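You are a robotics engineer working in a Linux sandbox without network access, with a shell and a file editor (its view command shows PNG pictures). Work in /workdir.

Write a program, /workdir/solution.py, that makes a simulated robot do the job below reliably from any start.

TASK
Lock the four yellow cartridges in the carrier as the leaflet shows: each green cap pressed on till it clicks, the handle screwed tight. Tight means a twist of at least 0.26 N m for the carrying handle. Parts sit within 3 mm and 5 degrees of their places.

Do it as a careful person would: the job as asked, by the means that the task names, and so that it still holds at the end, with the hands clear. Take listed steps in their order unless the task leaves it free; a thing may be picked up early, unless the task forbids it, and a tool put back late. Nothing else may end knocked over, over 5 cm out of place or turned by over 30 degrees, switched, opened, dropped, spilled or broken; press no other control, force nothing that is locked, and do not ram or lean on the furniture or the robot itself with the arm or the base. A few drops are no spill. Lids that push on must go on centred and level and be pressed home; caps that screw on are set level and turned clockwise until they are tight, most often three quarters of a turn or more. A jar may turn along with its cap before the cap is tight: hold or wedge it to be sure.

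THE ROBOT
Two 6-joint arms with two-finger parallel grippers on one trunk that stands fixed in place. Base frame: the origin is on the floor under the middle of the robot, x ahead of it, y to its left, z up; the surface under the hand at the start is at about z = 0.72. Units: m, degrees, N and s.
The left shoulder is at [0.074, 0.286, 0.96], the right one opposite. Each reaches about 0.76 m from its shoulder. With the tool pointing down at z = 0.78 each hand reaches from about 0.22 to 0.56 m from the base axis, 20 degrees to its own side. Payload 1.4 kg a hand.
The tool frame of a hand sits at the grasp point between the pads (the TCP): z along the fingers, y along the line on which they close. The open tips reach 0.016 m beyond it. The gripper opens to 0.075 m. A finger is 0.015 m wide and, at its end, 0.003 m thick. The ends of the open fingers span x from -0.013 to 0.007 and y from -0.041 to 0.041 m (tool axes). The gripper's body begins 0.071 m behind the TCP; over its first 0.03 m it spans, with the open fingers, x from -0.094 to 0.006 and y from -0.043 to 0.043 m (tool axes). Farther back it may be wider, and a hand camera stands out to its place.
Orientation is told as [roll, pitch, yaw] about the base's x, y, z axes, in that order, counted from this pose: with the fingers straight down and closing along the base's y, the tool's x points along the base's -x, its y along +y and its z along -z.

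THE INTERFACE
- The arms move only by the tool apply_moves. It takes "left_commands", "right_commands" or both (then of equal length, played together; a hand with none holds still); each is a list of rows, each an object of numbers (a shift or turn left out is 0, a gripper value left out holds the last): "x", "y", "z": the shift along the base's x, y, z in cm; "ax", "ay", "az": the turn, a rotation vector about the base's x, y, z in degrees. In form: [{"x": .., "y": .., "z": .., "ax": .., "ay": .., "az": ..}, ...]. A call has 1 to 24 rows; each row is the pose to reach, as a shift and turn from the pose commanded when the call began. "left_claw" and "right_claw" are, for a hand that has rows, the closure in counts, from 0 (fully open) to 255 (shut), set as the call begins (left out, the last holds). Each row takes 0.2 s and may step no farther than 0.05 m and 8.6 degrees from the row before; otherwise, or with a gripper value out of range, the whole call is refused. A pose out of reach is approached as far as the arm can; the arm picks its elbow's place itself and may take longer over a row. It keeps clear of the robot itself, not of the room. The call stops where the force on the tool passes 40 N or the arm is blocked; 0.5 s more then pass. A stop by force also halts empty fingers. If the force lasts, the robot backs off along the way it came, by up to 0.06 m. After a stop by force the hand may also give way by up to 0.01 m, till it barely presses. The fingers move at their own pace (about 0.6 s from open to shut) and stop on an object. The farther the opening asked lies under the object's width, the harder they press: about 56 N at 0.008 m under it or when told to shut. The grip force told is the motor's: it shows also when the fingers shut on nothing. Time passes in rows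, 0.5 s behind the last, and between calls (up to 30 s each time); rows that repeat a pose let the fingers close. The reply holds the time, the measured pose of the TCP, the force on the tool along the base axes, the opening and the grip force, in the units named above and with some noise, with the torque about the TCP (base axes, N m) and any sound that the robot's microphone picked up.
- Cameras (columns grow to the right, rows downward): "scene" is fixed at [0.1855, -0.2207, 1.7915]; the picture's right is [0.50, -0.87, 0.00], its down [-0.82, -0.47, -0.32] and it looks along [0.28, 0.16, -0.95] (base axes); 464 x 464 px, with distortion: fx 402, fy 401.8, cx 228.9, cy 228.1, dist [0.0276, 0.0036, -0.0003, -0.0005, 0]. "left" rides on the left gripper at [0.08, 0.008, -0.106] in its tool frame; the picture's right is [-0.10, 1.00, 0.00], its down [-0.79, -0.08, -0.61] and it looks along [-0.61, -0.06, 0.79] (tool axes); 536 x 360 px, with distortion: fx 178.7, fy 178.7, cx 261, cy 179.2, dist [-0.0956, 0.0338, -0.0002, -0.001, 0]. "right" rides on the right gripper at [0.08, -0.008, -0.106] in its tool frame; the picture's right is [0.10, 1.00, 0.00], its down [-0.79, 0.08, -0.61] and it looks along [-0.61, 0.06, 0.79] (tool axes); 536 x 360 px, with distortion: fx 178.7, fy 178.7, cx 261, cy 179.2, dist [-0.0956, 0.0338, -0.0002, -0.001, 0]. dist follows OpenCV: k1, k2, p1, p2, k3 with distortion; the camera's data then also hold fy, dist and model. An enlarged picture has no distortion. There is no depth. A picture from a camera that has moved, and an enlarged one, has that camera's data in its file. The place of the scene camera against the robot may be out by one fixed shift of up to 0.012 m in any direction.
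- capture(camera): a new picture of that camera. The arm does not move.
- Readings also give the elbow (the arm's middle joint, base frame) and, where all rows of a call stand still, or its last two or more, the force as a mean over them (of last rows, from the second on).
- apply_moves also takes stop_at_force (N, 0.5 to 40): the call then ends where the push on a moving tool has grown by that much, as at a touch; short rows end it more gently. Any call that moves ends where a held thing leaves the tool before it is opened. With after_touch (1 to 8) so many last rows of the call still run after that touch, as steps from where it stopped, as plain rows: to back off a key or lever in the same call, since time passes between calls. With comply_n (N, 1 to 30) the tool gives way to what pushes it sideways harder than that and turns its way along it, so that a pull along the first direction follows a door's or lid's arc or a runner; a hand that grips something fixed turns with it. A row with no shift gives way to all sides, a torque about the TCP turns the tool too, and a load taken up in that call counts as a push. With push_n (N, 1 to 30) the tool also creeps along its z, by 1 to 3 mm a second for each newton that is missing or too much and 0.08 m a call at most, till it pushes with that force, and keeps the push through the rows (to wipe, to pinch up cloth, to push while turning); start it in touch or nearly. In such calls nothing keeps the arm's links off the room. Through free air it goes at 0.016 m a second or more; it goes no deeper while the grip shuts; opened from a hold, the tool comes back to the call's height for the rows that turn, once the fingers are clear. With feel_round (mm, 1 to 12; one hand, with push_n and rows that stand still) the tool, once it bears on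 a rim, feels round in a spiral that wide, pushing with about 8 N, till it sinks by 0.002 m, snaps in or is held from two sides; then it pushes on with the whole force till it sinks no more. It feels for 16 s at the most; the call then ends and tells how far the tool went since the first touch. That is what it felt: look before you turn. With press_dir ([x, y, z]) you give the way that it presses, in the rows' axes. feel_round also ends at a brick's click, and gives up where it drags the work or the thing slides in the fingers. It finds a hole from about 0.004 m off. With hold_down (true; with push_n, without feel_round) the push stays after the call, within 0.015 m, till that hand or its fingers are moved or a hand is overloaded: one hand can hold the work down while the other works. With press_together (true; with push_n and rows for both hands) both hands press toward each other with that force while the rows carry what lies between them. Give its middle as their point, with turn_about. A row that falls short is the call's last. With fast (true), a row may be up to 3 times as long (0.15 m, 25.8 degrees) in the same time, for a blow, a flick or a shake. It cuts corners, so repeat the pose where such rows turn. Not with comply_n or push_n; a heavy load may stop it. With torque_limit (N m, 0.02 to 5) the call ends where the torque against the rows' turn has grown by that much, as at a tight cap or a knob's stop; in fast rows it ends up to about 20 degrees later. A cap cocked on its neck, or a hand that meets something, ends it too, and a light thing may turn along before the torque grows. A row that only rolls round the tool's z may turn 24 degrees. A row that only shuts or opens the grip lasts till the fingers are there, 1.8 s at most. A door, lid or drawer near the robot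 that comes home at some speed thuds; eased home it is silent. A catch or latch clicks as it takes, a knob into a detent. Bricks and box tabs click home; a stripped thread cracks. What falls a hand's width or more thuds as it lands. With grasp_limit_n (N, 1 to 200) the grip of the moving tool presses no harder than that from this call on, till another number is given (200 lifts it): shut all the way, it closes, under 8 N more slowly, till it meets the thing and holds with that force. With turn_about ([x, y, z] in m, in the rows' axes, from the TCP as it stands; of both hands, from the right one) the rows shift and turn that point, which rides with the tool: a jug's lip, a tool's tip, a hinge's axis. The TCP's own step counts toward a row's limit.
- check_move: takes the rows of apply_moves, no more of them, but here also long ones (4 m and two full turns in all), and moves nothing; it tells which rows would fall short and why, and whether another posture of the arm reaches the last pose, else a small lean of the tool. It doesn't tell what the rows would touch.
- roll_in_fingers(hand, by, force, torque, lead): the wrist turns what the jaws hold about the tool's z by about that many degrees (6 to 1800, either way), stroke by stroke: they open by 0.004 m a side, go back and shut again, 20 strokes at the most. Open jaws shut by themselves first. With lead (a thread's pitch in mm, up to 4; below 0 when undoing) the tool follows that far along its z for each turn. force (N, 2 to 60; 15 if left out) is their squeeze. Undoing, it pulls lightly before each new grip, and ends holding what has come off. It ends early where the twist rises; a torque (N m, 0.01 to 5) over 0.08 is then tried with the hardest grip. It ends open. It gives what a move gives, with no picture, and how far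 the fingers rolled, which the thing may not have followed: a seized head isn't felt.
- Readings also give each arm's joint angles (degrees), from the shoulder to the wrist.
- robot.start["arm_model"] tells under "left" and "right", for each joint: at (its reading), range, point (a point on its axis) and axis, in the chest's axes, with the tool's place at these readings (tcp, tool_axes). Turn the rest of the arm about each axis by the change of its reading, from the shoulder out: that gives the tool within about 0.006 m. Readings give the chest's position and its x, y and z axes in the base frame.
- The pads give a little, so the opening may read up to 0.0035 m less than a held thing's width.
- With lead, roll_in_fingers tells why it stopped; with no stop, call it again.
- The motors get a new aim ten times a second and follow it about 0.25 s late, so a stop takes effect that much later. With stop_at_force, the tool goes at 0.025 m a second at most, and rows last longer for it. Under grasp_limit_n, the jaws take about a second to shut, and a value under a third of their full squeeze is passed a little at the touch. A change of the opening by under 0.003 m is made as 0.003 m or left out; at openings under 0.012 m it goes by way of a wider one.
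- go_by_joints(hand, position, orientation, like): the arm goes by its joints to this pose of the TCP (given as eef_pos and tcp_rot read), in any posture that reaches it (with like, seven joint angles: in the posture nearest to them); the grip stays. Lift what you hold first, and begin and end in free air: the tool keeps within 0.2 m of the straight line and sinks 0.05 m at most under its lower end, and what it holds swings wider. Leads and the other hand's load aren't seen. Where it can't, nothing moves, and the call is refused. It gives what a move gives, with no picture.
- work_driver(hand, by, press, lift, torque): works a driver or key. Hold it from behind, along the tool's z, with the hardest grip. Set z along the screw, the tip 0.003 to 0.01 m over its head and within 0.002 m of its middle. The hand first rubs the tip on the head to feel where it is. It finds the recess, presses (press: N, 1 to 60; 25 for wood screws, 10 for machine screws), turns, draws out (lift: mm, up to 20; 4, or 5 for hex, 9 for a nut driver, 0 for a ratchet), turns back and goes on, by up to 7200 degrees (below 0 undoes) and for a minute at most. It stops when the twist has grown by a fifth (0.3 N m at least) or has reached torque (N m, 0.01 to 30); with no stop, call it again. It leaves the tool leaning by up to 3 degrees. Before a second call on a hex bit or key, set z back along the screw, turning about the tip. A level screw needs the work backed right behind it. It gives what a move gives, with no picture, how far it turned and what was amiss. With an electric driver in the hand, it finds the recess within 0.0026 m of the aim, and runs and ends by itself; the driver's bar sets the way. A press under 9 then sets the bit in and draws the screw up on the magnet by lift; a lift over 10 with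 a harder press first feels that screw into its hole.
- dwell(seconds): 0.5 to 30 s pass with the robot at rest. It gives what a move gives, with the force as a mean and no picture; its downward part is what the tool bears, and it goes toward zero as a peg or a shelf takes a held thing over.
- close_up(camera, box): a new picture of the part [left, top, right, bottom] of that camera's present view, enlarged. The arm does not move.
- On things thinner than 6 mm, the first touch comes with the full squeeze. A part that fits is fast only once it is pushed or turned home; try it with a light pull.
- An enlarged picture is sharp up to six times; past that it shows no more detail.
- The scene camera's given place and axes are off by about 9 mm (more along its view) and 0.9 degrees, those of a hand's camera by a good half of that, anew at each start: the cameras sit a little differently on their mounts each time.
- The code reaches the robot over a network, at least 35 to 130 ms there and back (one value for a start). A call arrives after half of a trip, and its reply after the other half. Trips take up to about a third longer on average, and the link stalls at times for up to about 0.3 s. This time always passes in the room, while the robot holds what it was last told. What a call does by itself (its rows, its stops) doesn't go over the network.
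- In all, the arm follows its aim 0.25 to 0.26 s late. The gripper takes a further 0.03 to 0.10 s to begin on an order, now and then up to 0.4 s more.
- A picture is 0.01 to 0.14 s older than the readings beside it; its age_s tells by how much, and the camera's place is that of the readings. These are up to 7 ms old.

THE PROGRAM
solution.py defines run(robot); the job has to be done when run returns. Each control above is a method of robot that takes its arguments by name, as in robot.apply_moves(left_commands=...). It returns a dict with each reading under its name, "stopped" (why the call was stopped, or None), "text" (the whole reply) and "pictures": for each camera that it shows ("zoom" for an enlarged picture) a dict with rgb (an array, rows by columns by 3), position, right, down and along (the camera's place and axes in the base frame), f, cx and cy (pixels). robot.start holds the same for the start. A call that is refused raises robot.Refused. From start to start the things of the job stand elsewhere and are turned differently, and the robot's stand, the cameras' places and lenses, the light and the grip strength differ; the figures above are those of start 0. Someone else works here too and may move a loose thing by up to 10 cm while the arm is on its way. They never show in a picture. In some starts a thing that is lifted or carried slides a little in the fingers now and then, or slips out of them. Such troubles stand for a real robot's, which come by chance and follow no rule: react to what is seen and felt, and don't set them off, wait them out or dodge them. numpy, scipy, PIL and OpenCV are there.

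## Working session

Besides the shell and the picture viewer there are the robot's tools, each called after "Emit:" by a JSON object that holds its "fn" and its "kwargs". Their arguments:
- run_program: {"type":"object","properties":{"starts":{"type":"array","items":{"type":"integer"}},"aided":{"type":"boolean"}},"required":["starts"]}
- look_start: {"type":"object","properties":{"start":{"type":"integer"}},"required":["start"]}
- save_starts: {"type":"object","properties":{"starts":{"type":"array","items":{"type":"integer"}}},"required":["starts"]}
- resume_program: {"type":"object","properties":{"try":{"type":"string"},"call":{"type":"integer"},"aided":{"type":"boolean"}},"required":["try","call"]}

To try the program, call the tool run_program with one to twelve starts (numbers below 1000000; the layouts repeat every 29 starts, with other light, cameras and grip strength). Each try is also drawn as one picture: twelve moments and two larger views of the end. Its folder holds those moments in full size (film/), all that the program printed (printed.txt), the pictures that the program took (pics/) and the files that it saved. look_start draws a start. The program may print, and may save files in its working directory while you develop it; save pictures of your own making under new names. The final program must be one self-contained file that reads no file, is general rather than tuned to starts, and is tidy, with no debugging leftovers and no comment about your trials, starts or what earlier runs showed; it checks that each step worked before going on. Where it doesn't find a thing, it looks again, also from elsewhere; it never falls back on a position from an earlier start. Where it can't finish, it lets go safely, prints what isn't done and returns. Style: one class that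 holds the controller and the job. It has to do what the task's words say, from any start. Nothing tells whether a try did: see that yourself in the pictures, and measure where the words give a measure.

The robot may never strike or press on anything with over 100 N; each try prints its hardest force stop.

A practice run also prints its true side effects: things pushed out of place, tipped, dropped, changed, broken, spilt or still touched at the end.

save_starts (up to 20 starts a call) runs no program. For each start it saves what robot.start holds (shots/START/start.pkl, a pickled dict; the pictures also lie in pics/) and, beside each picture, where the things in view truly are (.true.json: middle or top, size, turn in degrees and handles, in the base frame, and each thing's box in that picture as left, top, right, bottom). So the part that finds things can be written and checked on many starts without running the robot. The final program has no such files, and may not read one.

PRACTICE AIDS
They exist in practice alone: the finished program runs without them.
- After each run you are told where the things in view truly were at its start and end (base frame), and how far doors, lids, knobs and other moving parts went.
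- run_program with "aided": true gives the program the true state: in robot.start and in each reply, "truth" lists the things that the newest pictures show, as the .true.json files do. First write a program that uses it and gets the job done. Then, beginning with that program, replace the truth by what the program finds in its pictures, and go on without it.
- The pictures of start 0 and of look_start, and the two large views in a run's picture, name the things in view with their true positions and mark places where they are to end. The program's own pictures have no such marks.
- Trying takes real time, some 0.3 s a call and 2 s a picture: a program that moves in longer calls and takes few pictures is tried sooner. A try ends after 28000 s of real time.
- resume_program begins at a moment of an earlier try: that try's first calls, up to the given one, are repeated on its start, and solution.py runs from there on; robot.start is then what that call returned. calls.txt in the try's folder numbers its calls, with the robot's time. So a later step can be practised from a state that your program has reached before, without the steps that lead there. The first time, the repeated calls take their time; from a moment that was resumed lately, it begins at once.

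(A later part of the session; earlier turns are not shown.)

```bash
cd /workdir/my; cat src/50_find* src/60_move*
```

```text
    # ------------------------------------------------------------ finding things

    def inside_board(self, places):
        """How far places (x, y) lie within the rim of the board."""
        if self.board is None:
            return np.ones(np.shape(places)[:-1])
        return (BOARD_HALF - np.abs((places - self.board[:2, 3]) @ self.board[:2, :2])).min(-1)

    def floor(self, places):
        return np.where(self.inside_board(places) > 0, BOARD_TOP, TABLE_TOP)

    def uncovered(self, view, things):
        """Mask of the pixels in which neither the robot nor one of these things shows."""
        camera = self.camera(view)[0]
        mask = np.ones(view.image.shape[:2], np.uint8)
        shapes = [corners for corners, _ in self.robot_in(view, camera)]
        shapes += [apply(inv(camera) @ self.pose(thing), block_skin(box)) for thing in things for box in thing.kind.blocks]
        for corners in shapes:
            corners = corners[corners[:, 2] > 0.25 * norm(corners, axis=1)]
            if len(corners) > 2:
                cv2.fillConvexPoly(mask, cv2.convexHull(project(view, corners).astype(np.int32)), 0)
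        return cv2.erode(mask, np.ones((3, 3))).astype(np.float32)

    def overhead(self, views, masks, colour, height):
        """Map of the table: how well the views agree on a colour at a height over it."""
        points = np.dstack([TABLE_CELLS, self.floor(TABLE_CELLS) + height])
        total, weight = 0, 0.4
        for view, mask in zip(views, masks):
            camera = self.camera(view)[0]
            pixels = project(view, apply(inv(camera), points))
            seen = sample(mask, pixels, cv2.BORDER_CONSTANT) * ramp(norm(points - camera[:3, 3], axis=2), 0.95, 0.55)
            total, weight = total + seen * sample(np.ascontiguousarray(view.like[..., colour]), pixels), weight + seen
        return (total / weight).astype(np.float32)

    def guesses(self, kind, rest, views):
        """Places where a part may rest in this way, likeliest first: each a score and the poses that fit there."""
        masks = [self.uncovered(view, self.things) for view in views]
        if kind is CARTRIDGE:  # its steel top may hide all of its yellow
            masks = [mask * (1 - 0.8 * view.like[..., STEEL]) for mask, view in zip(masks, views)]
        height = apply(rest, kind.middle)[0, 2]
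        levels = {0: 1} if height < 0.06 else {-0.13: -0.3, -0.07: 0.4, 0: 0.4, 0.06: 0.4, 0.13: -0.3}
        evidence = sum(weight * self.overhead(views, masks, kind.colour, height + h) for h, weight in levels.items())
        angles, filters = zip(*footprints(kind, rest))
        scores = np.array([cv2.filter2D(evidence, -1, kernel, borderType=cv2.BORDER_CONSTANT) for kernel in filters])
        poses = turn(Z, np.array(angles)) @ rest
        for _ in range(6):
            best = np.unravel_index(scores.argmax(), scores.shape)
            if scores[best] < 0.2:
                break
            near = norm(TABLE_CELLS - TABLE_CELLS[best[1:]], axis=2) < np.ptp(kind.skin, axis=0).min() / 2 + 0.01
            places, rivals, chosen = TABLE_CELLS[near], scores[:, near], []
            for i in np.argsort(-rivals.max(1)):
                if rivals[i].max() > 0.8 * scores[best] and all(pose[:3, 2] @ poses[i][:3, 2] < 0.5 for pose in chosen):
                    place = places[rivals[i].argmax()]
                    chosen.append(shift(*place, self.floor(place)) @ poses[i])
            yield scores[best], chosen[:3]
            scores[:, near] = 0

    def rest(self, thing, pose, spread):
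        """Believe that a thing rests at about this pose. At the board's rim its height and tilt are open."""
        at_rim = abs(self.inside_board(apply(pose, thing.kind.middle)[0, :2])) < 0.025
        tilt = 0.15 if lean(pose) % np.pi < DEG else 15 if at_rim else 2 if thing.kind is HANDLE else 0.5
        height = 10 if at_rim or thing.kind is YOKE else 0.4
        self.believe(thing, None, pose, (tilt, tilt, 6), (spread, spread, height))

    def snapshot(self):
        return (self.covariance.copy(), [arm.errors.copy() for arm in self.arms],
                [(thing, thing.on, thing.pose, thing.match) for thing in self.things])

    def restore(self, snapshot):
        self.covariance = snapshot[0].copy()
        for arm, errors in zip(self.arms, snapshot[1]):
            arm.errors = errors.copy()
        for thing, *state in snapshot[2]:
            thing.on, thing.pose, thing.match = state

    def by_showing(self, thing, views):
        """The views that show a thing, those that show most of it first."""
        shown = [sum(len(seen.edges.points) for seen in self.sightings(view, [thing])) for view in views]
        return [views[i] for i in np.argsort(shown)[::-1] if shown[i]]

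    def painted(self, thing, view):
        """The share of a thing's patch in a view that has its paints, and the area of that patch in pixels."""
        camera = self.camera(view)[0]
        pose = inv(camera) @ self.pose(thing)
        skin = apply(pose, thing.kind.skin)
        skin = skin[:, :2] / np.maximum(skin[:, 2:], 0.03)
        low, high = skin.min(0) - 0.01, skin.max(0) + 0.01
        rays = np.c_[np.array(list(product(*np.linspace(low, high, 70).T))), np.ones(4900)]
        depth, paint = cast([(pose, thing.kind)], rays)
        others = [(inv(camera) @ self.pose(other), other.kind) for other in self.things if other is not thing]
        pixels = project(view, rays)[None]
        like = np.choose(paint, [sample(np.ascontiguousarray(view.like[..., i]), pixels)[0] for i in range(6)])
        like = np.maximum(like, 0.5 * (paint == STEEL))  # steel may mirror any colour
        seen = sample(self.uncovered(view, []), pixels, cv2.BORDER_CONSTANT)[0] * (depth < cast(others, rays)[0])
        return (like @ seen + 0.5) / (seen.sum() + 1), seen.sum() * np.prod((high - low) * view.focal) / 4900

    def choose_pose(self, thing, poses, views, spread):
        """Fit a resting thing from each of some rival poses and keep the best fit; its mean match."""
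        before, trials = self.snapshot(), []
        for pose in poses:
            self.rest(thing, pose, spread)
            matches = []
            for view in self.by_showing(thing, views)[:4]:
                self.absorb(view, [thing])
                matches += [thing.match] if thing.match is not None else []
            patches = [self.painted(thing, view) for view in views if len(poses) > 1]
            fill = sum((share - 0.4) * area for share, area in patches)
            trials.append(Record(match=sum(matches) / (len(matches) + (0.4 if thing.kind in SMALL else 0.1)), fill=fill, after=self.snapshot()))
            self.restore(before)
        self.note("rivals", thing, poses, trials)
        least = max(0.45, 0.75 * max(trial.match for trial in trials))
        best = max(trials, key=lambda trial: (trial.match > least, trial.fill))
        if best.match > least:
            self.restore(best.after)
        return best.match > least

    def find(self, thing, views, spread=8):
        """Search the views for a lost thing, among what isn't one of the known things."""
        for rest in thing.kind.rests:
            guesses = list(self.guesses(thing.kind, rest, views))
            self.things.append(thing)
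            if any(self.choose_pose(thing, poses, views, spread) for _, poses in guesses):
                self.lost.remove(thing)
                return True
            self.things.remove(thing)
        return False

    def find_all(self, views):
        failed = set()
        for thing in list(self.lost):
            if thing.kind.name not in failed and not self.find(thing, views):
                failed.add(thing.kind.name)

    def find_carrier(self, views):
        """Find the carrier in the single view that shows it best, as the arms are not yet known well."""
        best = [max([score for score, _ in self.guesses(CARRIER, EYE, [view])], default=0) for view in views]
        for i in np.argsort(best)[::-1]:
            if self.find(self.carrier, [views[i]], 25):
                for view in self.by_showing(self.carrier, views[:i] + views[i + 1:]):
                    self.absorb(view, [self.carrier])
                return True
        return False

    def lose(self, thing):
        """Give up a thing's pose, and keep clear of where it may be now."""
        if thing in self.lost:
            return
        height = np.ptp(thing.kind.skin[:, 2]) / MM
        thing.zone = [drum(100 + np.abs(thing.kind.skin[:, :2]).max() / MM, 0, height,
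                           shift(*self.middle(thing)[:2], BOARD_TOP))]
        thing.on = thing.seat = thing.match = None
        thing.told = False
        self.things.remove(thing)
        self.lost.append(thing)

    def refit(self, views):
        """Go through the views once more with all known things, giving less weight to the first fits."""
        self.covariance[:60, :60] += np.diag(np.tile(0.2 * ERROR_SPREAD, 2) ** 2)
        for thing in self.things:
            self.doubt(thing, (0, 0, 1), (3, 3, 0))
        for view in views:
            self.fade_wander(view.arm, 1)
            self.absorb(view, self.things)

    def note(self, *what):
        pass

    # ------------------------------------------------------------ keeping clear

    def obstacles(self, skip=()):
        blocks = self.body + self.furniture + [box for thing in self.lost for box in thing.zone]
        for thing in self.things:
            if thing not in skip and thing.on not in self.arms:
                pose = self.pose(thing)
                blocks += [Record(half=box.half, corner=box.corner, at=pose @ box.at) for box in thing.kind.blocks]
        return blocks

    def clearance(self, arm, joints, blocks, opening=None, laden=False, other=None):
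        """Least gap to the blocks, the other arm and the arm itself for each row of joint angles."""
        points, radii = self.balls(arm, joints, opening)
        beside, beside_radii = self.balls(self.other(arm), other)
        own = np.full(len(joints), np.inf)
        if laden and arm.held:
            skin = apply(self.true_links(arm, joints)[:, 6] @ arm.held.pose, arm.held.kind.skin)
            points, radii = np.concatenate([points, skin], 1), np.r_[radii, np.zeros(skin.shape[1])]
        few = np.flatnonzero((radii > 0.02) | (np.arange(len(radii)) % 4 == 0))
        gaps = cdist(points[:, few].reshape(-1, 3), beside[::2]) - beside_radii[::2]
        own = np.minimum(own, (gaps.min(1).reshape(len(joints), -1) - radii[few]).min(1) - 0.03)
        hand = few[few >= 12]
        gaps = norm(points[:, hand, None] - points[:, None, :4], axis=3).min(2) - radii[hand] - radii[0]
        least = np.minimum(np.minimum(own, gaps.min(1)), 0.06)
        x, y, z = (np.ascontiguousarray(points[..., i]) for i in range(3))
        for box in blocks:
            low, high = (box.at[:3, 3] + way * (np.abs(box.at[:3, :3]) @ box.half + 0.09) for way in (-1, 1))
            row, ball = np.nonzero((z < high[2]) & (x > low[0]) & (x < high[0]) & (y > low[1]) & (y < high[1]))
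            if len(row):
                np.minimum.at(least, row, block_distance(box, apply(inv(box.at), points[row, ball])) - radii[ball])
        return least

    def room(self, arm, joints):
        return joint_room(joints - arm.errors[OFFSETS])

    def route(self, arm, goal, margin):
        """Corners in joint space of a way to the goal that keeps a margin, except near its ends. None if none is found.

        Two random trees grow from the ends, in turn by shifts of the tool and toward poses between the ends.
        """
        blocks, ends = self.obstacles(), np.array([self.true_joints(arm), goal])
        end_gaps, least_room = self.clearance(arm, ends, blocks, laden=True), min(0, self.room(arm, ends).min())

        def rays(starts, targets, longest=np.inf):
            """How far, as a share, each straight way is free."""
            lengths = norm((targets - starts) * JOINT_LEVERS, axis=1) + 1e-9
            count = int(min(lengths.max(), longest) / 0.014) + 2
            shares = np.minimum(1, longest / lengths)[:, None] * np.arange(count + 1) / count
            joints = (starts[:, None] + shares[:, 1:, None] * (targets - starts)[:, None]).reshape(-1, 6)
            away = norm((joints[:, None] - ends) * JOINT_LEVERS, axis=2)
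            wanted = np.minimum((end_gaps - 2 * MM + 3 * margin * away).min(1), margin)
            fine = (self.clearance(arm, joints, blocks, laden=True) > wanted) & (self.room(arm, joints) > least_room - DEG)
            return shares[np.arange(len(starts)), fine.reshape(len(starts), -1).cumprod(1).sum(1)]

        def shortened(way):
            corners = [0]
            while corners[-1] < len(way) - 1:
                here = corners[-1]
                later = np.arange(len(way) - 1, here, -1)
                corners.append(later[((rays(way[[here] * len(later)], way[later]) == 1) | (later == here + 1)).argmax()])
            return way[corners]

        nodes, parents, trees, tried = ends, [None, None], np.array([0, 1]), set()
        for _ in range(25):
            ours, theirs = np.flatnonzero(trees == 0), np.flatnonzero(trees == 1)
            spans = cdist(nodes[ours] * JOINT_LEVERS, nodes[theirs] * JOINT_LEVERS)
            spans[[i in tried for i in ours]] += 0.3
            spans[:, [j in tried for j in theirs]] += 0.3
            pairs = np.unravel_index(np.argsort(spans, None)[:40:10], spans.shape)
            pairs = np.c_[ours[pairs[0]], theirs[pairs[1]]]
            tried.update(pairs.ravel())
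            for way in pairs[rays(*nodes[pairs.T]) == 1].tolist():
                while parents[way[0]] is not None:
                    way.insert(0, parents[way[0]])
                while parents[way[-1]] is not None:
                    way.append(parents[way[-1]])
                return shortened(nodes[way])
            for tree, members in enumerate((ours, theirs)):
                stops = between(*self.true_links(arm, ends)[:, 6], self.random.uniform(0, 1, 12))
                stops = turn(Z, self.random.normal(0, 0.4, 12)) @ twist(self.random.normal(0, 0.15, (12, 6))) @ stops
                stops[:, :3, 3] = self.random.uniform([0.2, -0.35, 0.85], [0.6, 0.35, 1.25], (12, 3))
                targets = self.solve(arm, stops)
                starts = members[cdist(targets * JOINT_LEVERS, nodes[members] * JOINT_LEVERS).argmin(1)]
                movers = np.r_[starts, starts[:4]]
                shifts = frame(self.random.normal([0, 0, 0.05], 0.05, (len(movers), 3)))
                targets = np.vstack([targets, self.solve(arm, shifts @ self.true_links(arm, nodes[movers])[:, 6])])
                starts = np.r_[starts, movers]
                steps = rays(nodes[starts], targets, 0.12)[:, None] * (targets - nodes[starts])
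                grown = norm(steps * JOINT_LEVERS, axis=1) > 0.02
                nodes = np.vstack([nodes, (nodes[starts] + steps)[grown]])
                parents += list(starts[grown])
                trees = np.r_[trees, np.full(grown.sum(), tree)]
        return None

    # ------------------------------------------------------------ moving

    def loaded(self, arm, joints):
        """Joint angles to command so that the soft joints, under their load, come to these readings."""
        return joints - weight_torques(joints, [arm.load]) / JOINT_STIFFNESS

    def command(self, arm, joints):
        return arm.shoulder @ link_poses(self.loaded(arm, joints) + arm.lag)[..., 6, :, :]

    def bear(self, arm, force, place=None):
        """From the next move on, carry a weight at a place in the tool frame; below zero, press down there."""
        arm.load = (6, arm.load[1] if place is None else place, force / 9.81)

    def commands(self, arm, joints):
        """Poses to command for true joint angles."""
        sag = arm.errors[SOFTNESS] * weight_torques(joints, LINK_MASSES + [arm.load])
        return self.command(arm, joints - arm.errors[OFFSETS] - sag)

    def send(self, arm, joints, **options):
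        return self.play(arm, self.commands(arm, joints), **options)

    def play(self, arm, commands, touching=False, step=0.048, **options):
        """Move through commanded poses. A hand that touches something may be stopped; gives the reason."""
        poses, before = [], arm.aim
        for pose in commands:
            way = untwist(inv(before) @ pose)
            parts = int(max(norm(way[:3]) / (8.2 * DEG), norm(way[3:]) / step)) + 1
            poses += list(between(before, pose, np.arange(1, parts + 1) / parts))
            before = pose
        for poses in np.array_split(np.array(poses), (len(poses) + 23) // 24):
            shifts = (poses[:, :3, 3] - arm.aim[:3, 3]) * 100
            turns = untwist(poses @ inv(arm.aim))[:, :3] / DEG
            rows = [dict(zip(("x", "y", "z", "ax", "ay", "az"), row)) for row in np.c_[shifts, turns].tolist()]
            self.read(self.robot.apply_moves(**{arm.name + "_commands": rows}, **options))
            stopped = self.reply["stopped"]
            arm.aim = arm.reading if stopped else poses[-1]
            self.check_hold(arm)
            if stopped and not touching:
                raise RuntimeError(f"the {arm.name} arm was {stopped}")
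            if stopped:
                return stopped
        if not touching:
            arm.lag = (joints_for(inv(arm.shoulder) @ arm.aim) - self.loaded(arm, arm.joints)).clip(-MOST_LAG, MOST_LAG)
        return None

    def check_hold(self, arm):
        if arm.held and arm.opening < 0.5 * arm.width:
            thing, arm.held = arm.held, None
            self.lose(thing)
            self.bear(arm, 0)
            raise RuntimeError(f"the {thing.kind.name} slipped out of the fingers")

    def fingers(self, arm, opening):
        closure = round(255 * (1 - np.clip(opening / FULL_OPENING, 0, 1)))
        self.read(self.robot.apply_moves(**{arm.name + "_commands": [{"x": 0.0}], arm.name + "_claw": closure}))

    def glide(self, arm, goal, step=0.015, **options):
        """Go straight to a true pose of the tool."""
        start = self.tool(arm)
        way = untwist(inv(start) @ goal)
        rows = int(max(norm(way[3:]), 0.25 * norm(way[:3])) / step) + 1
        return self.send(arm, self.solve(arm, between(start, goal, np.arange(1, rows + 1) / rows)), step=1.5 * step, **options)

    def settle(self, arm, goal, way=UP, within=0.7 * MM):
        """Work the tool against the joints' friction onto the line through a pose along a way."""
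        for _ in range(4):
            miss = goal[:3, 3] - self.tool(arm)[:3, 3]
            if norm(np.cross(miss, way)) < within and abs(miss @ way) < 3 * within:
                break
            self.glide(arm, between(self.tool(arm), goal, 0.8))

    def travel(self, arm, goal):
        """Go to true joint angles on a free way, more slowly where it is narrow. False if there is none."""
        for margin in (0.022, 0.016, 0.01):
            corners = self.route(arm, goal, margin)
            if corners is not None:
                break
        else:
            return False
        line = np.vstack([np.linspace(a, b, int(norm((b - a) * JOINT_LEVERS) / 0.008) + 2)[1:]
                          for a, b in zip(corners, corners[1:])])
        line = np.vstack([corners[0], line])
        tools = self.true_links(arm, line)[:, 6]
        steps = untwist(inv(tools[:-1]) @ tools[1:])
        lengths = np.maximum(norm(steps[:, 3:], axis=1), 0.33 * norm(steps[:, :3], axis=1))
        from_end = np.minimum(np.cumsum(lengths), np.cumsum(lengths[::-1])[::-1])
        gaps = self.clearance(arm, line[1:], self.obstacles(), laden=True)
        pace = np.clip(np.minimum(0.008 + 0.8 * gaps, 0.012 + 0.7 * from_end), 0.008, 0.035 if arm.held else 0.045)
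        clock = np.r_[0, np.cumsum(lengths / pace)]
        ticks = np.linspace(0, clock[-1], int(clock[-1]) + 2)[1:]
        self.send(arm, np.column_stack([np.interp(ticks, clock, angles) for angles in line.T]))
        self.rebase(arm)
        return True

    def rebase(self, arm):
        """Reckon further commands from where a free arm has come to rest."""
        arm.lag = 0
        arm.aim = self.command(arm, arm.joints)

    def reach(self, arm, tool):
        return self.room(arm, self.solve(arm, tool)) > -3 * DEG and self.travel(arm, self.solve(arm, tool))

    def park(self, arm):
        return np.abs(arm.joints - PARKED).max() < 4 * DEG or self.travel(arm, self.true_joints(arm) - arm.joints + PARKED)
```

```bash
cd /workdir/my; cat src/70_hands*
```

```text
    # ------------------------------------------------------------ looking again

    def matched(self, thing):
        """Share of the outlines of a thing and of what rides on it that matched last; NaN if too little showed."""
        shown = [other for other in self.things if thing in (other, other.on) and other.match is not None]
        total = sum(other.shown for other in shown)
        return sum(other.shown * other.match for other in shown) / total if total > 12 else np.nan

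    def reconsider(self, thing, views, turns, shifts, pivot=None, aside=(0, 0)):
        """Fit a thing, with what rides on it, under more doubt. The new pose is kept only if it matches much better."""
        before, match = self.snapshot(), self.matched(thing)
        if match < (0.45 if thing.kind in SMALL else 0.8):
            paint = self.painted(thing, views[0])[0]
            thing.pose = shift(*aside) @ thing.pose
            self.doubt(thing, turns, shifts, pivot)
            for view in views:
                self.absorb(view, [other for other in self.things if thing in (other, other.on)])
            if not self.matched(thing) > max(match + 0.17, 0.55) or self.painted(thing, views[0])[0] < paint - 0.01:
                self.restore(before)
            self.note("reconsider", thing, match)

    def gone(self, thing, view):
        return self.matched(thing) < 0.25 and self.painted(thing, view)[0] < 0.3

    def review(self, view):
        """Learn from a view. What it doesn't show at its place is sought in it anew, first nearby."""
        self.doubt(self.carrier, (0, 0, 0.2), (0.4, 0.4, 0))
        self.absorb(view, self.things)
        large = [thing for thing in self.things if thing.on is None and thing.kind not in SMALL]
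        for thing in [thing for thing in large if self.matched(thing) < 0.4]:
            self.reconsider(thing, [view], (0, 0, 8), (15, 15, 0))
            if thing is not self.carrier and self.gone(thing, view):
                self.note("gone", thing)
                self.lose(thing)
        if self.gone(self.carrier, view):
            start = self.carrier.pose[:2, 3]
            for aside in 0.05 * ASIDES[1:]:
                self.reconsider(self.carrier, [view], (0, 0, 12), (20, 20, 0), aside=start + aside - self.carrier.pose[:2, 3])
        self.find_all([view])

    def enlarge(self, arm, things):
        """Learn from an enlarged view of some things. Gives it in a list, which is empty if they show large already."""
        things = [thing for thing in things if thing in self.things]
        if not things:
            return []
        to_camera = inv(self.tool(arm) @ arm.view.mount @ twist(arm.errors[MOUNT]))
        points = np.vstack([apply(to_camera @ self.pose(thing), thing.kind.skin) for thing in things])
        size = np.array(arm.view.image.shape[1::-1])
        pixels = project(arm.view, points).clip(0, size)
        share = max(*(np.ptp(pixels, axis=0) + 24) / size, 0.275 * MM * arm.view.focal[0] / points[:, 2].mean(), 1 / 6)
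        if share > 0.8:
            return []
        corner = np.clip((pixels.min(0) + pixels.max(0) - share * size) / 2, 0, (1 - share) * size)
        view, earlier = self.picture(arm, [*corner, *(corner + share * size)]), [thing.match for thing in self.things]
        self.absorb(view, self.things)
        for thing, match in zip(self.things, earlier):
            thing.match = match if thing.match is None else thing.match
        return [view]

    def look(self, arm, *things):
        """Look with a hand camera, and once more enlarged at the given things."""
        view = self.picture(arm)
        self.review(view)
        views = [view] + self.enlarge(arm, things)
        self.note("look", arm, things, views)
        return views

    # ------------------------------------------------------------ choosing grasps

    def effort(self, arm, tools, thing, rise, width):
        """Cost of coming to, rising from and leaving each of these tool poses; infinite where it can't be done."""
        back = thing.kind.approach
        stages = np.stack([tools, rise @ tools, tools @ shift(z=-0.4 * back), tools @ shift(z=-back)], -3)
        joints = self.solve(arm, stages)
        room = self.room(arm, joints).min(-1)
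        cost, near = np.full(room.shape, np.inf), room > -DEG
        if near.any():
            gaps = self.clearance(arm, joints[near].reshape(-1, 6), self.obstacles([thing]), opening_for(width), other=PARKED)
            gap = (gaps.reshape(-1, 4) - np.array([0, 2, 2, 5]) * MM).min(1)
            strain = ramp(room[near], 20 * DEG, 0) ** 2 + 0.1 * (joints[near][:, 0, 4:] ** 2).sum(1)
            risk = 2 * ramp(gap, 18 * MM, 0) ** 2 + 12 * (ramp(gap, 4 * MM, -MM) + ramp(room[near], 2 * DEG, -DEG))
            cost[near] = np.where(gap > -MM, strain + risk, np.inf)
        return cost

    def efforts(self, thing, place):
        """Table over arms, yaws and grasps of what it costs to hold a thing at a place."""
        kind = thing.kind
        tools = place.pose @ YAWS[:, None] @ kind.grasps
        usable = (kind.yaws | (place.period == 1))[:, None] & (tools[..., 2, 2] < 0.2)
        table = np.full((2,) + usable.shape, np.inf)
        for (row, arm), width in product(zip(table, self.arms), set(kind.widths)):
            some = usable & (kind.widths == width)
            row[some] = self.effort(arm, tools[some], thing, place.rise, width)
        lever = norm((tools[..., :3, 3] - apply(place.pose, kind.middle))[..., :2], axis=-1)
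        return table + (kind.mass * lever / 0.01) ** 2

    def resting(self, kind, pose):
        """A place on the board or table. A part may be put there turned by any multiple of the period."""
        return Record(pose=pose, rise=LIFT, period=kind.period, seat=None)

    def canted(self, kind, seat, aside=(0, 0)):
        """Move that leans a part in its seat outward, and shifts it outward and sideways."""
        pose = self.carrier.pose @ shift(*seat[:3, 3]) @ turn(Z, np.arctan2(seat[1, 3], seat[0, 3]))
        return pose @ shift(*aside) @ turn(Y, kind.cant) @ inv(pose)

    def seating(self, kind, seat):
        """A place on the carrier."""
        return Record(pose=self.carrier.pose @ seat, rise=shift(z=kind.hover) @ self.canted(kind, seat),
                      period=kind.period if kind is YOKE else 1, seat=seat)

    def stops(self, thing):
        """Free places on the board where a thing can be put down to be grasped anew."""
        kind = thing.kind
        blocks = [box for box in self.obstacles([thing]) if box.at[2, 3] + box.half[2] > BOARD_TOP + 5 * MM]
        spots = np.array(list(product(np.arange(0.26, 0.56, 0.02), np.arange(-0.4, 0.45, 0.02), [BOARD_TOP + 0.02])))
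        gaps = np.min([block_distance(box, apply(inv(box.at), spots)) for box in blocks], 0)
        reach = norm(np.abs(spots[:, :2]) - [0.06, 0.3], axis=1)
        merit = np.minimum(gaps, 0.13) + np.minimum(self.inside_board(spots[:, :2]), 0.05) - 0.3 * np.abs(reach - 0.36)
        stops = []
        for side in (1, -1) * 3:
            spot = spots[(merit - (side * spots[:, 1] < 0)).argmax()]
            merit[norm(spots - spot, axis=1) < 0.1] = -1
            for rest in kind.rests:
                for yaw in YAWS[:kind.period if lean(rest) % np.pi < DEG else None:3]:
                    pose = shift(*spot[:2], BOARD_TOP) @ yaw @ rest
                    skin = apply(pose, kind.skin)
                    if self.inside_board(spot[:2]) > np.ptp(skin[:, :2], axis=0).max() / 3 + 0.015 and all(
                            block_distance(box, apply(inv(box.at), skin)).min() > 0.015 for box in blocks):
                        stops.append(self.resting(kind, pose))
        return stops

    def plan(self, thing, goals, stops=()):
        """The first leg of the cheapest way to bring a thing to one of the goals, perhaps by way of stops."""
        kind, places = thing.kind, [*goals, *stops]
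        costs = np.where(kind.yaws[:, None], kind.costs, np.inf)
        tables = np.array([self.efforts(thing, place) for place in places])
        puts = np.array([np.min([np.roll(table, step, 1) for step in range(0, len(YAWS), place.period)], 0)
                         for table, place in zip(tables, places)])
        left = np.r_[np.zeros(len(goals)), np.full(len(stops), np.inf)][:, None, None, None]
        for _ in range(3 if stops else 0):
            onward = tables[len(goals):] + costs + (puts + left).min(0)
            left[len(goals):] = 3 + onward.min((1, 2, 3), keepdims=True)
        takes = self.efforts(thing, self.resting(kind, self.pose(thing))) + costs
        for arm, tool in self.tried:
            unlike = norm((self.pose(thing) @ YAWS[:, None] @ kind.grasps - tool) * [1, 1, 1, 10], axis=(2, 3))
            takes[self.arms.index(arm)] += 1.5 * ramp(unlike, 1.2, 0)
        total = takes + puts + left
        place, arm, yaw, grasp = np.unravel_index(total.argmin(), total.shape)
        return Record(thing=thing, goal=places[place], arm=self.arms[arm], grasp=YAWS[yaw] @ kind.grasps[grasp],
                      width=kind.widths[grasp], cost=total.min())

    # ------------------------------------------------------------ taking and putting

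    def sees(self, thing):
        return (thing.match or 0) > 0.45

    def approach(self, arm, thing, grasp, width):
        """Bring the open fingers round a thing, looking at it on the way."""
        kind = thing.kind
        self.park(self.other(arm))
        if abs(arm.opening - opening_for(width)) > 3 * MM:
            self.fingers(arm, opening_for(width))
        if not self.reach(arm, self.pose(thing) @ grasp @ shift(z=-kind.approach)):
            raise RuntimeError(f"no free way to the {kind.name}")
        planned = self.middle(thing)
        for back in (0.4 * kind.approach, 0):
            if thing.on is None:
                self.doubt(thing, (0, 0, 2), (3, 3, 0))
            views = self.look(arm, thing)
            if thing.on is None and thing in self.things:
                self.reconsider(thing, views, (0, 0, 8), (12, 12, 0))
                if self.gone(thing, views[0]) or back and len(self.tried) < 3 and not self.sees(thing):
                    self.lose(thing)
            if thing in self.lost or norm(self.middle(thing) - planned) > 0.012:
                raise RuntimeError(f"the {kind.name} isn't where it was")
            goal = self.pose(thing) @ grasp @ shift(z=-back)
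            self.glide(arm, goal, 0.012)
            self.settle(arm, goal, goal[:3, 2], 1.2 * MM)
        self.note("at grasp", arm, thing, goal)

    def grip(self, arm, thing, grasp, width):
        """Close the fingers on a thing."""
        self.approach(arm, thing, grasp, width)
        off = untwist(inv(self.tool(arm)) @ self.pose(thing) @ grasp) * [0, 1, 0, 1, 0, 1]
        self.fingers(arm, 0)
        if abs(arm.opening + 1.5 * MM - width) > 4 * MM:
            self.draw_back(arm, thing, opening_for(width))
            self.lose(thing)
            raise RuntimeError(f"the fingers missed the {thing.kind.name}")
        arm.held, arm.width, arm.origin = thing, width, self.resting(thing.kind, self.pose(thing))
        self.believe(thing, arm, twist(off) @ inv(grasp), (0.5, 0.7, 0.5), (0.7, 0.4, 0.7), np.zeros(3))

    def take(self, plan):
        """Grasp a thing and lift it."""
        arm = plan.arm
        self.note("plan", plan)
        self.tried.append((arm, self.pose(plan.thing) @ plan.grasp))
        self.grip(arm, plan.thing, plan.grasp, plan.width)
        self.hold_up(arm)
        self.glide(arm, shift(z=0.04) @ self.tool(arm), 0.01)
        self.inspect(arm)

    def inspect(self, arm):
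        """See how the held thing sits in the fingers. If its outline fits badly, it may have slid."""
        turns, shifts = np.array([0.1, 2, 0.1]), np.array([2, 0.1, 2])
        self.doubt(arm.held, 0.15 * turns, 0.15 * shifts, np.zeros(3))
        views = self.look(arm, arm.held)
        for scale in (1.5, 5, 12):
            self.reconsider(arm.held, views, scale * turns, scale * shifts, np.zeros(3))

    def carry(self, arm, goal):
        """Bring the held thing over a goal; gives the turn about the thing's axis that suits the arm there."""
        thing = arm.held
        turns = turn(Z, np.arange(0, 360, 5 if goal.period == 1 else 10 * goal.period) * DEG)
        costs = self.effort(arm, self.over(arm, goal.pose @ turns), thing, goal.rise, arm.width)
        for i in np.argsort(costs)[:3]:
            if np.isfinite(costs[i]) and self.reach(arm, goal.rise @ self.over(arm, goal.pose @ turns[i])):
                self.inspect(arm)
                return turns[i]
        return None

    def over(self, arm, seat, height=0):
        """Pose of the tool that holds its thing at a height over a seat."""
        return shift(z=height) @ seat @ inv(arm.held.pose)

    def height(self, arm, seat):
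        return (self.pose(arm.held) - seat)[2, 3]

    def lean_on(self, arm, force):
        """From the next move on, set the held thing's weight down and press it down with a force."""
        self.bear(arm, -force, arm.held.pose[:3, 3])

    def hold_up(self, arm):
        self.bear(arm, 9.81 * arm.held.kind.mass, apply(arm.held.pose, arm.held.kind.middle)[0])

    def descend(self, arm, seat, depth=-3 * MM):
        """Lower the held thing to a height over a seat, with a light push where it lags. False if it catches."""
        while (before := self.height(arm, seat)) > depth:
            self.hold_up(arm)
            self.glide(arm, self.over(arm, seat, max(before - 7 * MM, -3 * MM)), 0.003, touching=True)
            self.note("sink", arm, seat)
            if self.height(arm, seat) > max(before - 2 * MM, depth):
                self.lean_on(arm, 2.5)
                self.glide(arm, self.over(arm, seat, self.height(arm, seat)), 0.003, touching=True)
                self.note("sunk", arm, seat)
                if self.height(arm, seat) > max(before - 2.5 * MM, depth):
                    return False
        return True

    def lift_off(self, arm, seat):
        """Lift the held thing clear of a seat. False if it sticks there."""
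        kind = arm.held.kind
        self.hold_up(arm)
        tool = shift(z=kind.hover - self.height(arm, seat)) @ self.tool(arm)
        for more in (0, 12 * MM):
            self.glide(arm, shift(z=more) @ tool, 0.005, touching=True)
            if self.height(arm, seat) > kind.entry + 3 * MM:
                self.rebase(arm)
                break
        return self.height(arm, seat) > kind.entry

    def press(self, arm, seat, force):
        """Press the held thing into a seat for a moment. The force is off again before the robot takes itself for blocked."""
        commands = []
        for share in np.interp(np.arange(1, 18), [0, 7, 10, 17], [0, 1, 1, 0]):
            self.lean_on(arm, share * force)
            commands.append(self.commands(arm, self.solve(arm, self.over(arm, seat))))
        self.play(arm, commands, touching=True)
        self.note("press", arm, seat)

    def snap(self, arm, seat, force):
        """Centre the held cap, which sits loosely over its stem, and press it on. True if it clicks."""
        self.settle(arm, self.over(arm, seat, 4 * MM), within=0.6 * MM)
        self.note("sunk", arm, seat)
        self.press(arm, seat, force)
        return self.clicked

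    def peck(self, arm, seat):
        """Lower the held thing onto a seat again and again, each time where the way in is likeliest. True once it is in."""
        kind, pose = arm.held.kind, self.carrier.pose @ seat
        odds, drift = np.exp(-(SPOTS ** 2).sum(1) / 2 / (2 * kind.play) ** 2), np.zeros(2)
        for count in range(kind.pecks):
            aside = SPOTS[odds.argmax()]
            spot = shift(*aside - drift) @ pose
            spots = [self.canted(kind, seat, nudge) @ spot for nudge in NUDGES] if kind.cant else [spot]
            self.glide(arm, self.over(arm, spots[0], kind.entry + 6 * MM), 0.004)
            self.settle(arm, self.over(arm, spots[0], kind.entry + 4 * MM))
            if any(self.descend(arm, nudged, kind.entered) for nudged in spots):
                if kind is not CAP or self.snap(arm, spot, min(23 + 3 * count, 33)):
                    return True
            *miss, height = (self.pose(arm.held) - spots[-1])[:3, 3]
            touched = aside - drift + miss
            self.note("peck", aside, touched, height)
            odds *= 1 - 0.9 * np.exp(-((SPOTS - touched) ** 2).sum(1) / 2 / kind.play ** 2)
            drift += 0.4 * (miss - drift)
            if not self.lift_off(arm, pose):
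                return True
            if height > kind.entry + 5 * MM:
                break
        return False

    def sink(self, arm, seat):
        """Get the held thing into a seat on the carrier, looking again between rounds of tries."""
        for _ in range(3):
            if self.peck(arm, seat):
                return
            self.doubt(self.carrier, (0, 0, 1), (2, 2, 0))
            self.inspect(arm)
        raise RuntimeError(f"the {arm.held.kind.name} doesn't go into its seat")

    def draw_back(self, arm, thing, opening):
        tool = self.tool(arm)
        self.fingers(arm, opening)
        self.glide(arm, tool @ shift(z=-thing.kind.approach), 0.012)

    def let_go(self, arm):
        """Take the load off the hand, open it, draw back and look at the thing."""
        thing, arm.held = arm.held, None
        self.bear(arm, 0)
        self.glide(arm, self.tool(arm), 0.008, touching=True)
        self.draw_back(arm, thing, arm.width + 0.014)
        self.tried = []
        return self.look(arm, thing)

    def put_down(self, arm, stop):
        """Set the held thing down on the board. False if the arm can't bring it there."""
        thing, spin = arm.held, self.carry(arm, stop)
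        if spin is None:
            return False
        self.glide(arm, self.over(arm, stop.pose @ spin, 7 * MM), 0.006)
        self.descend(arm, stop.pose @ spin)
        self.rest(thing, stop.pose @ spin, 3)
        self.let_go(arm)
        if not self.sees(thing):
            self.lose(thing)
        return True
```

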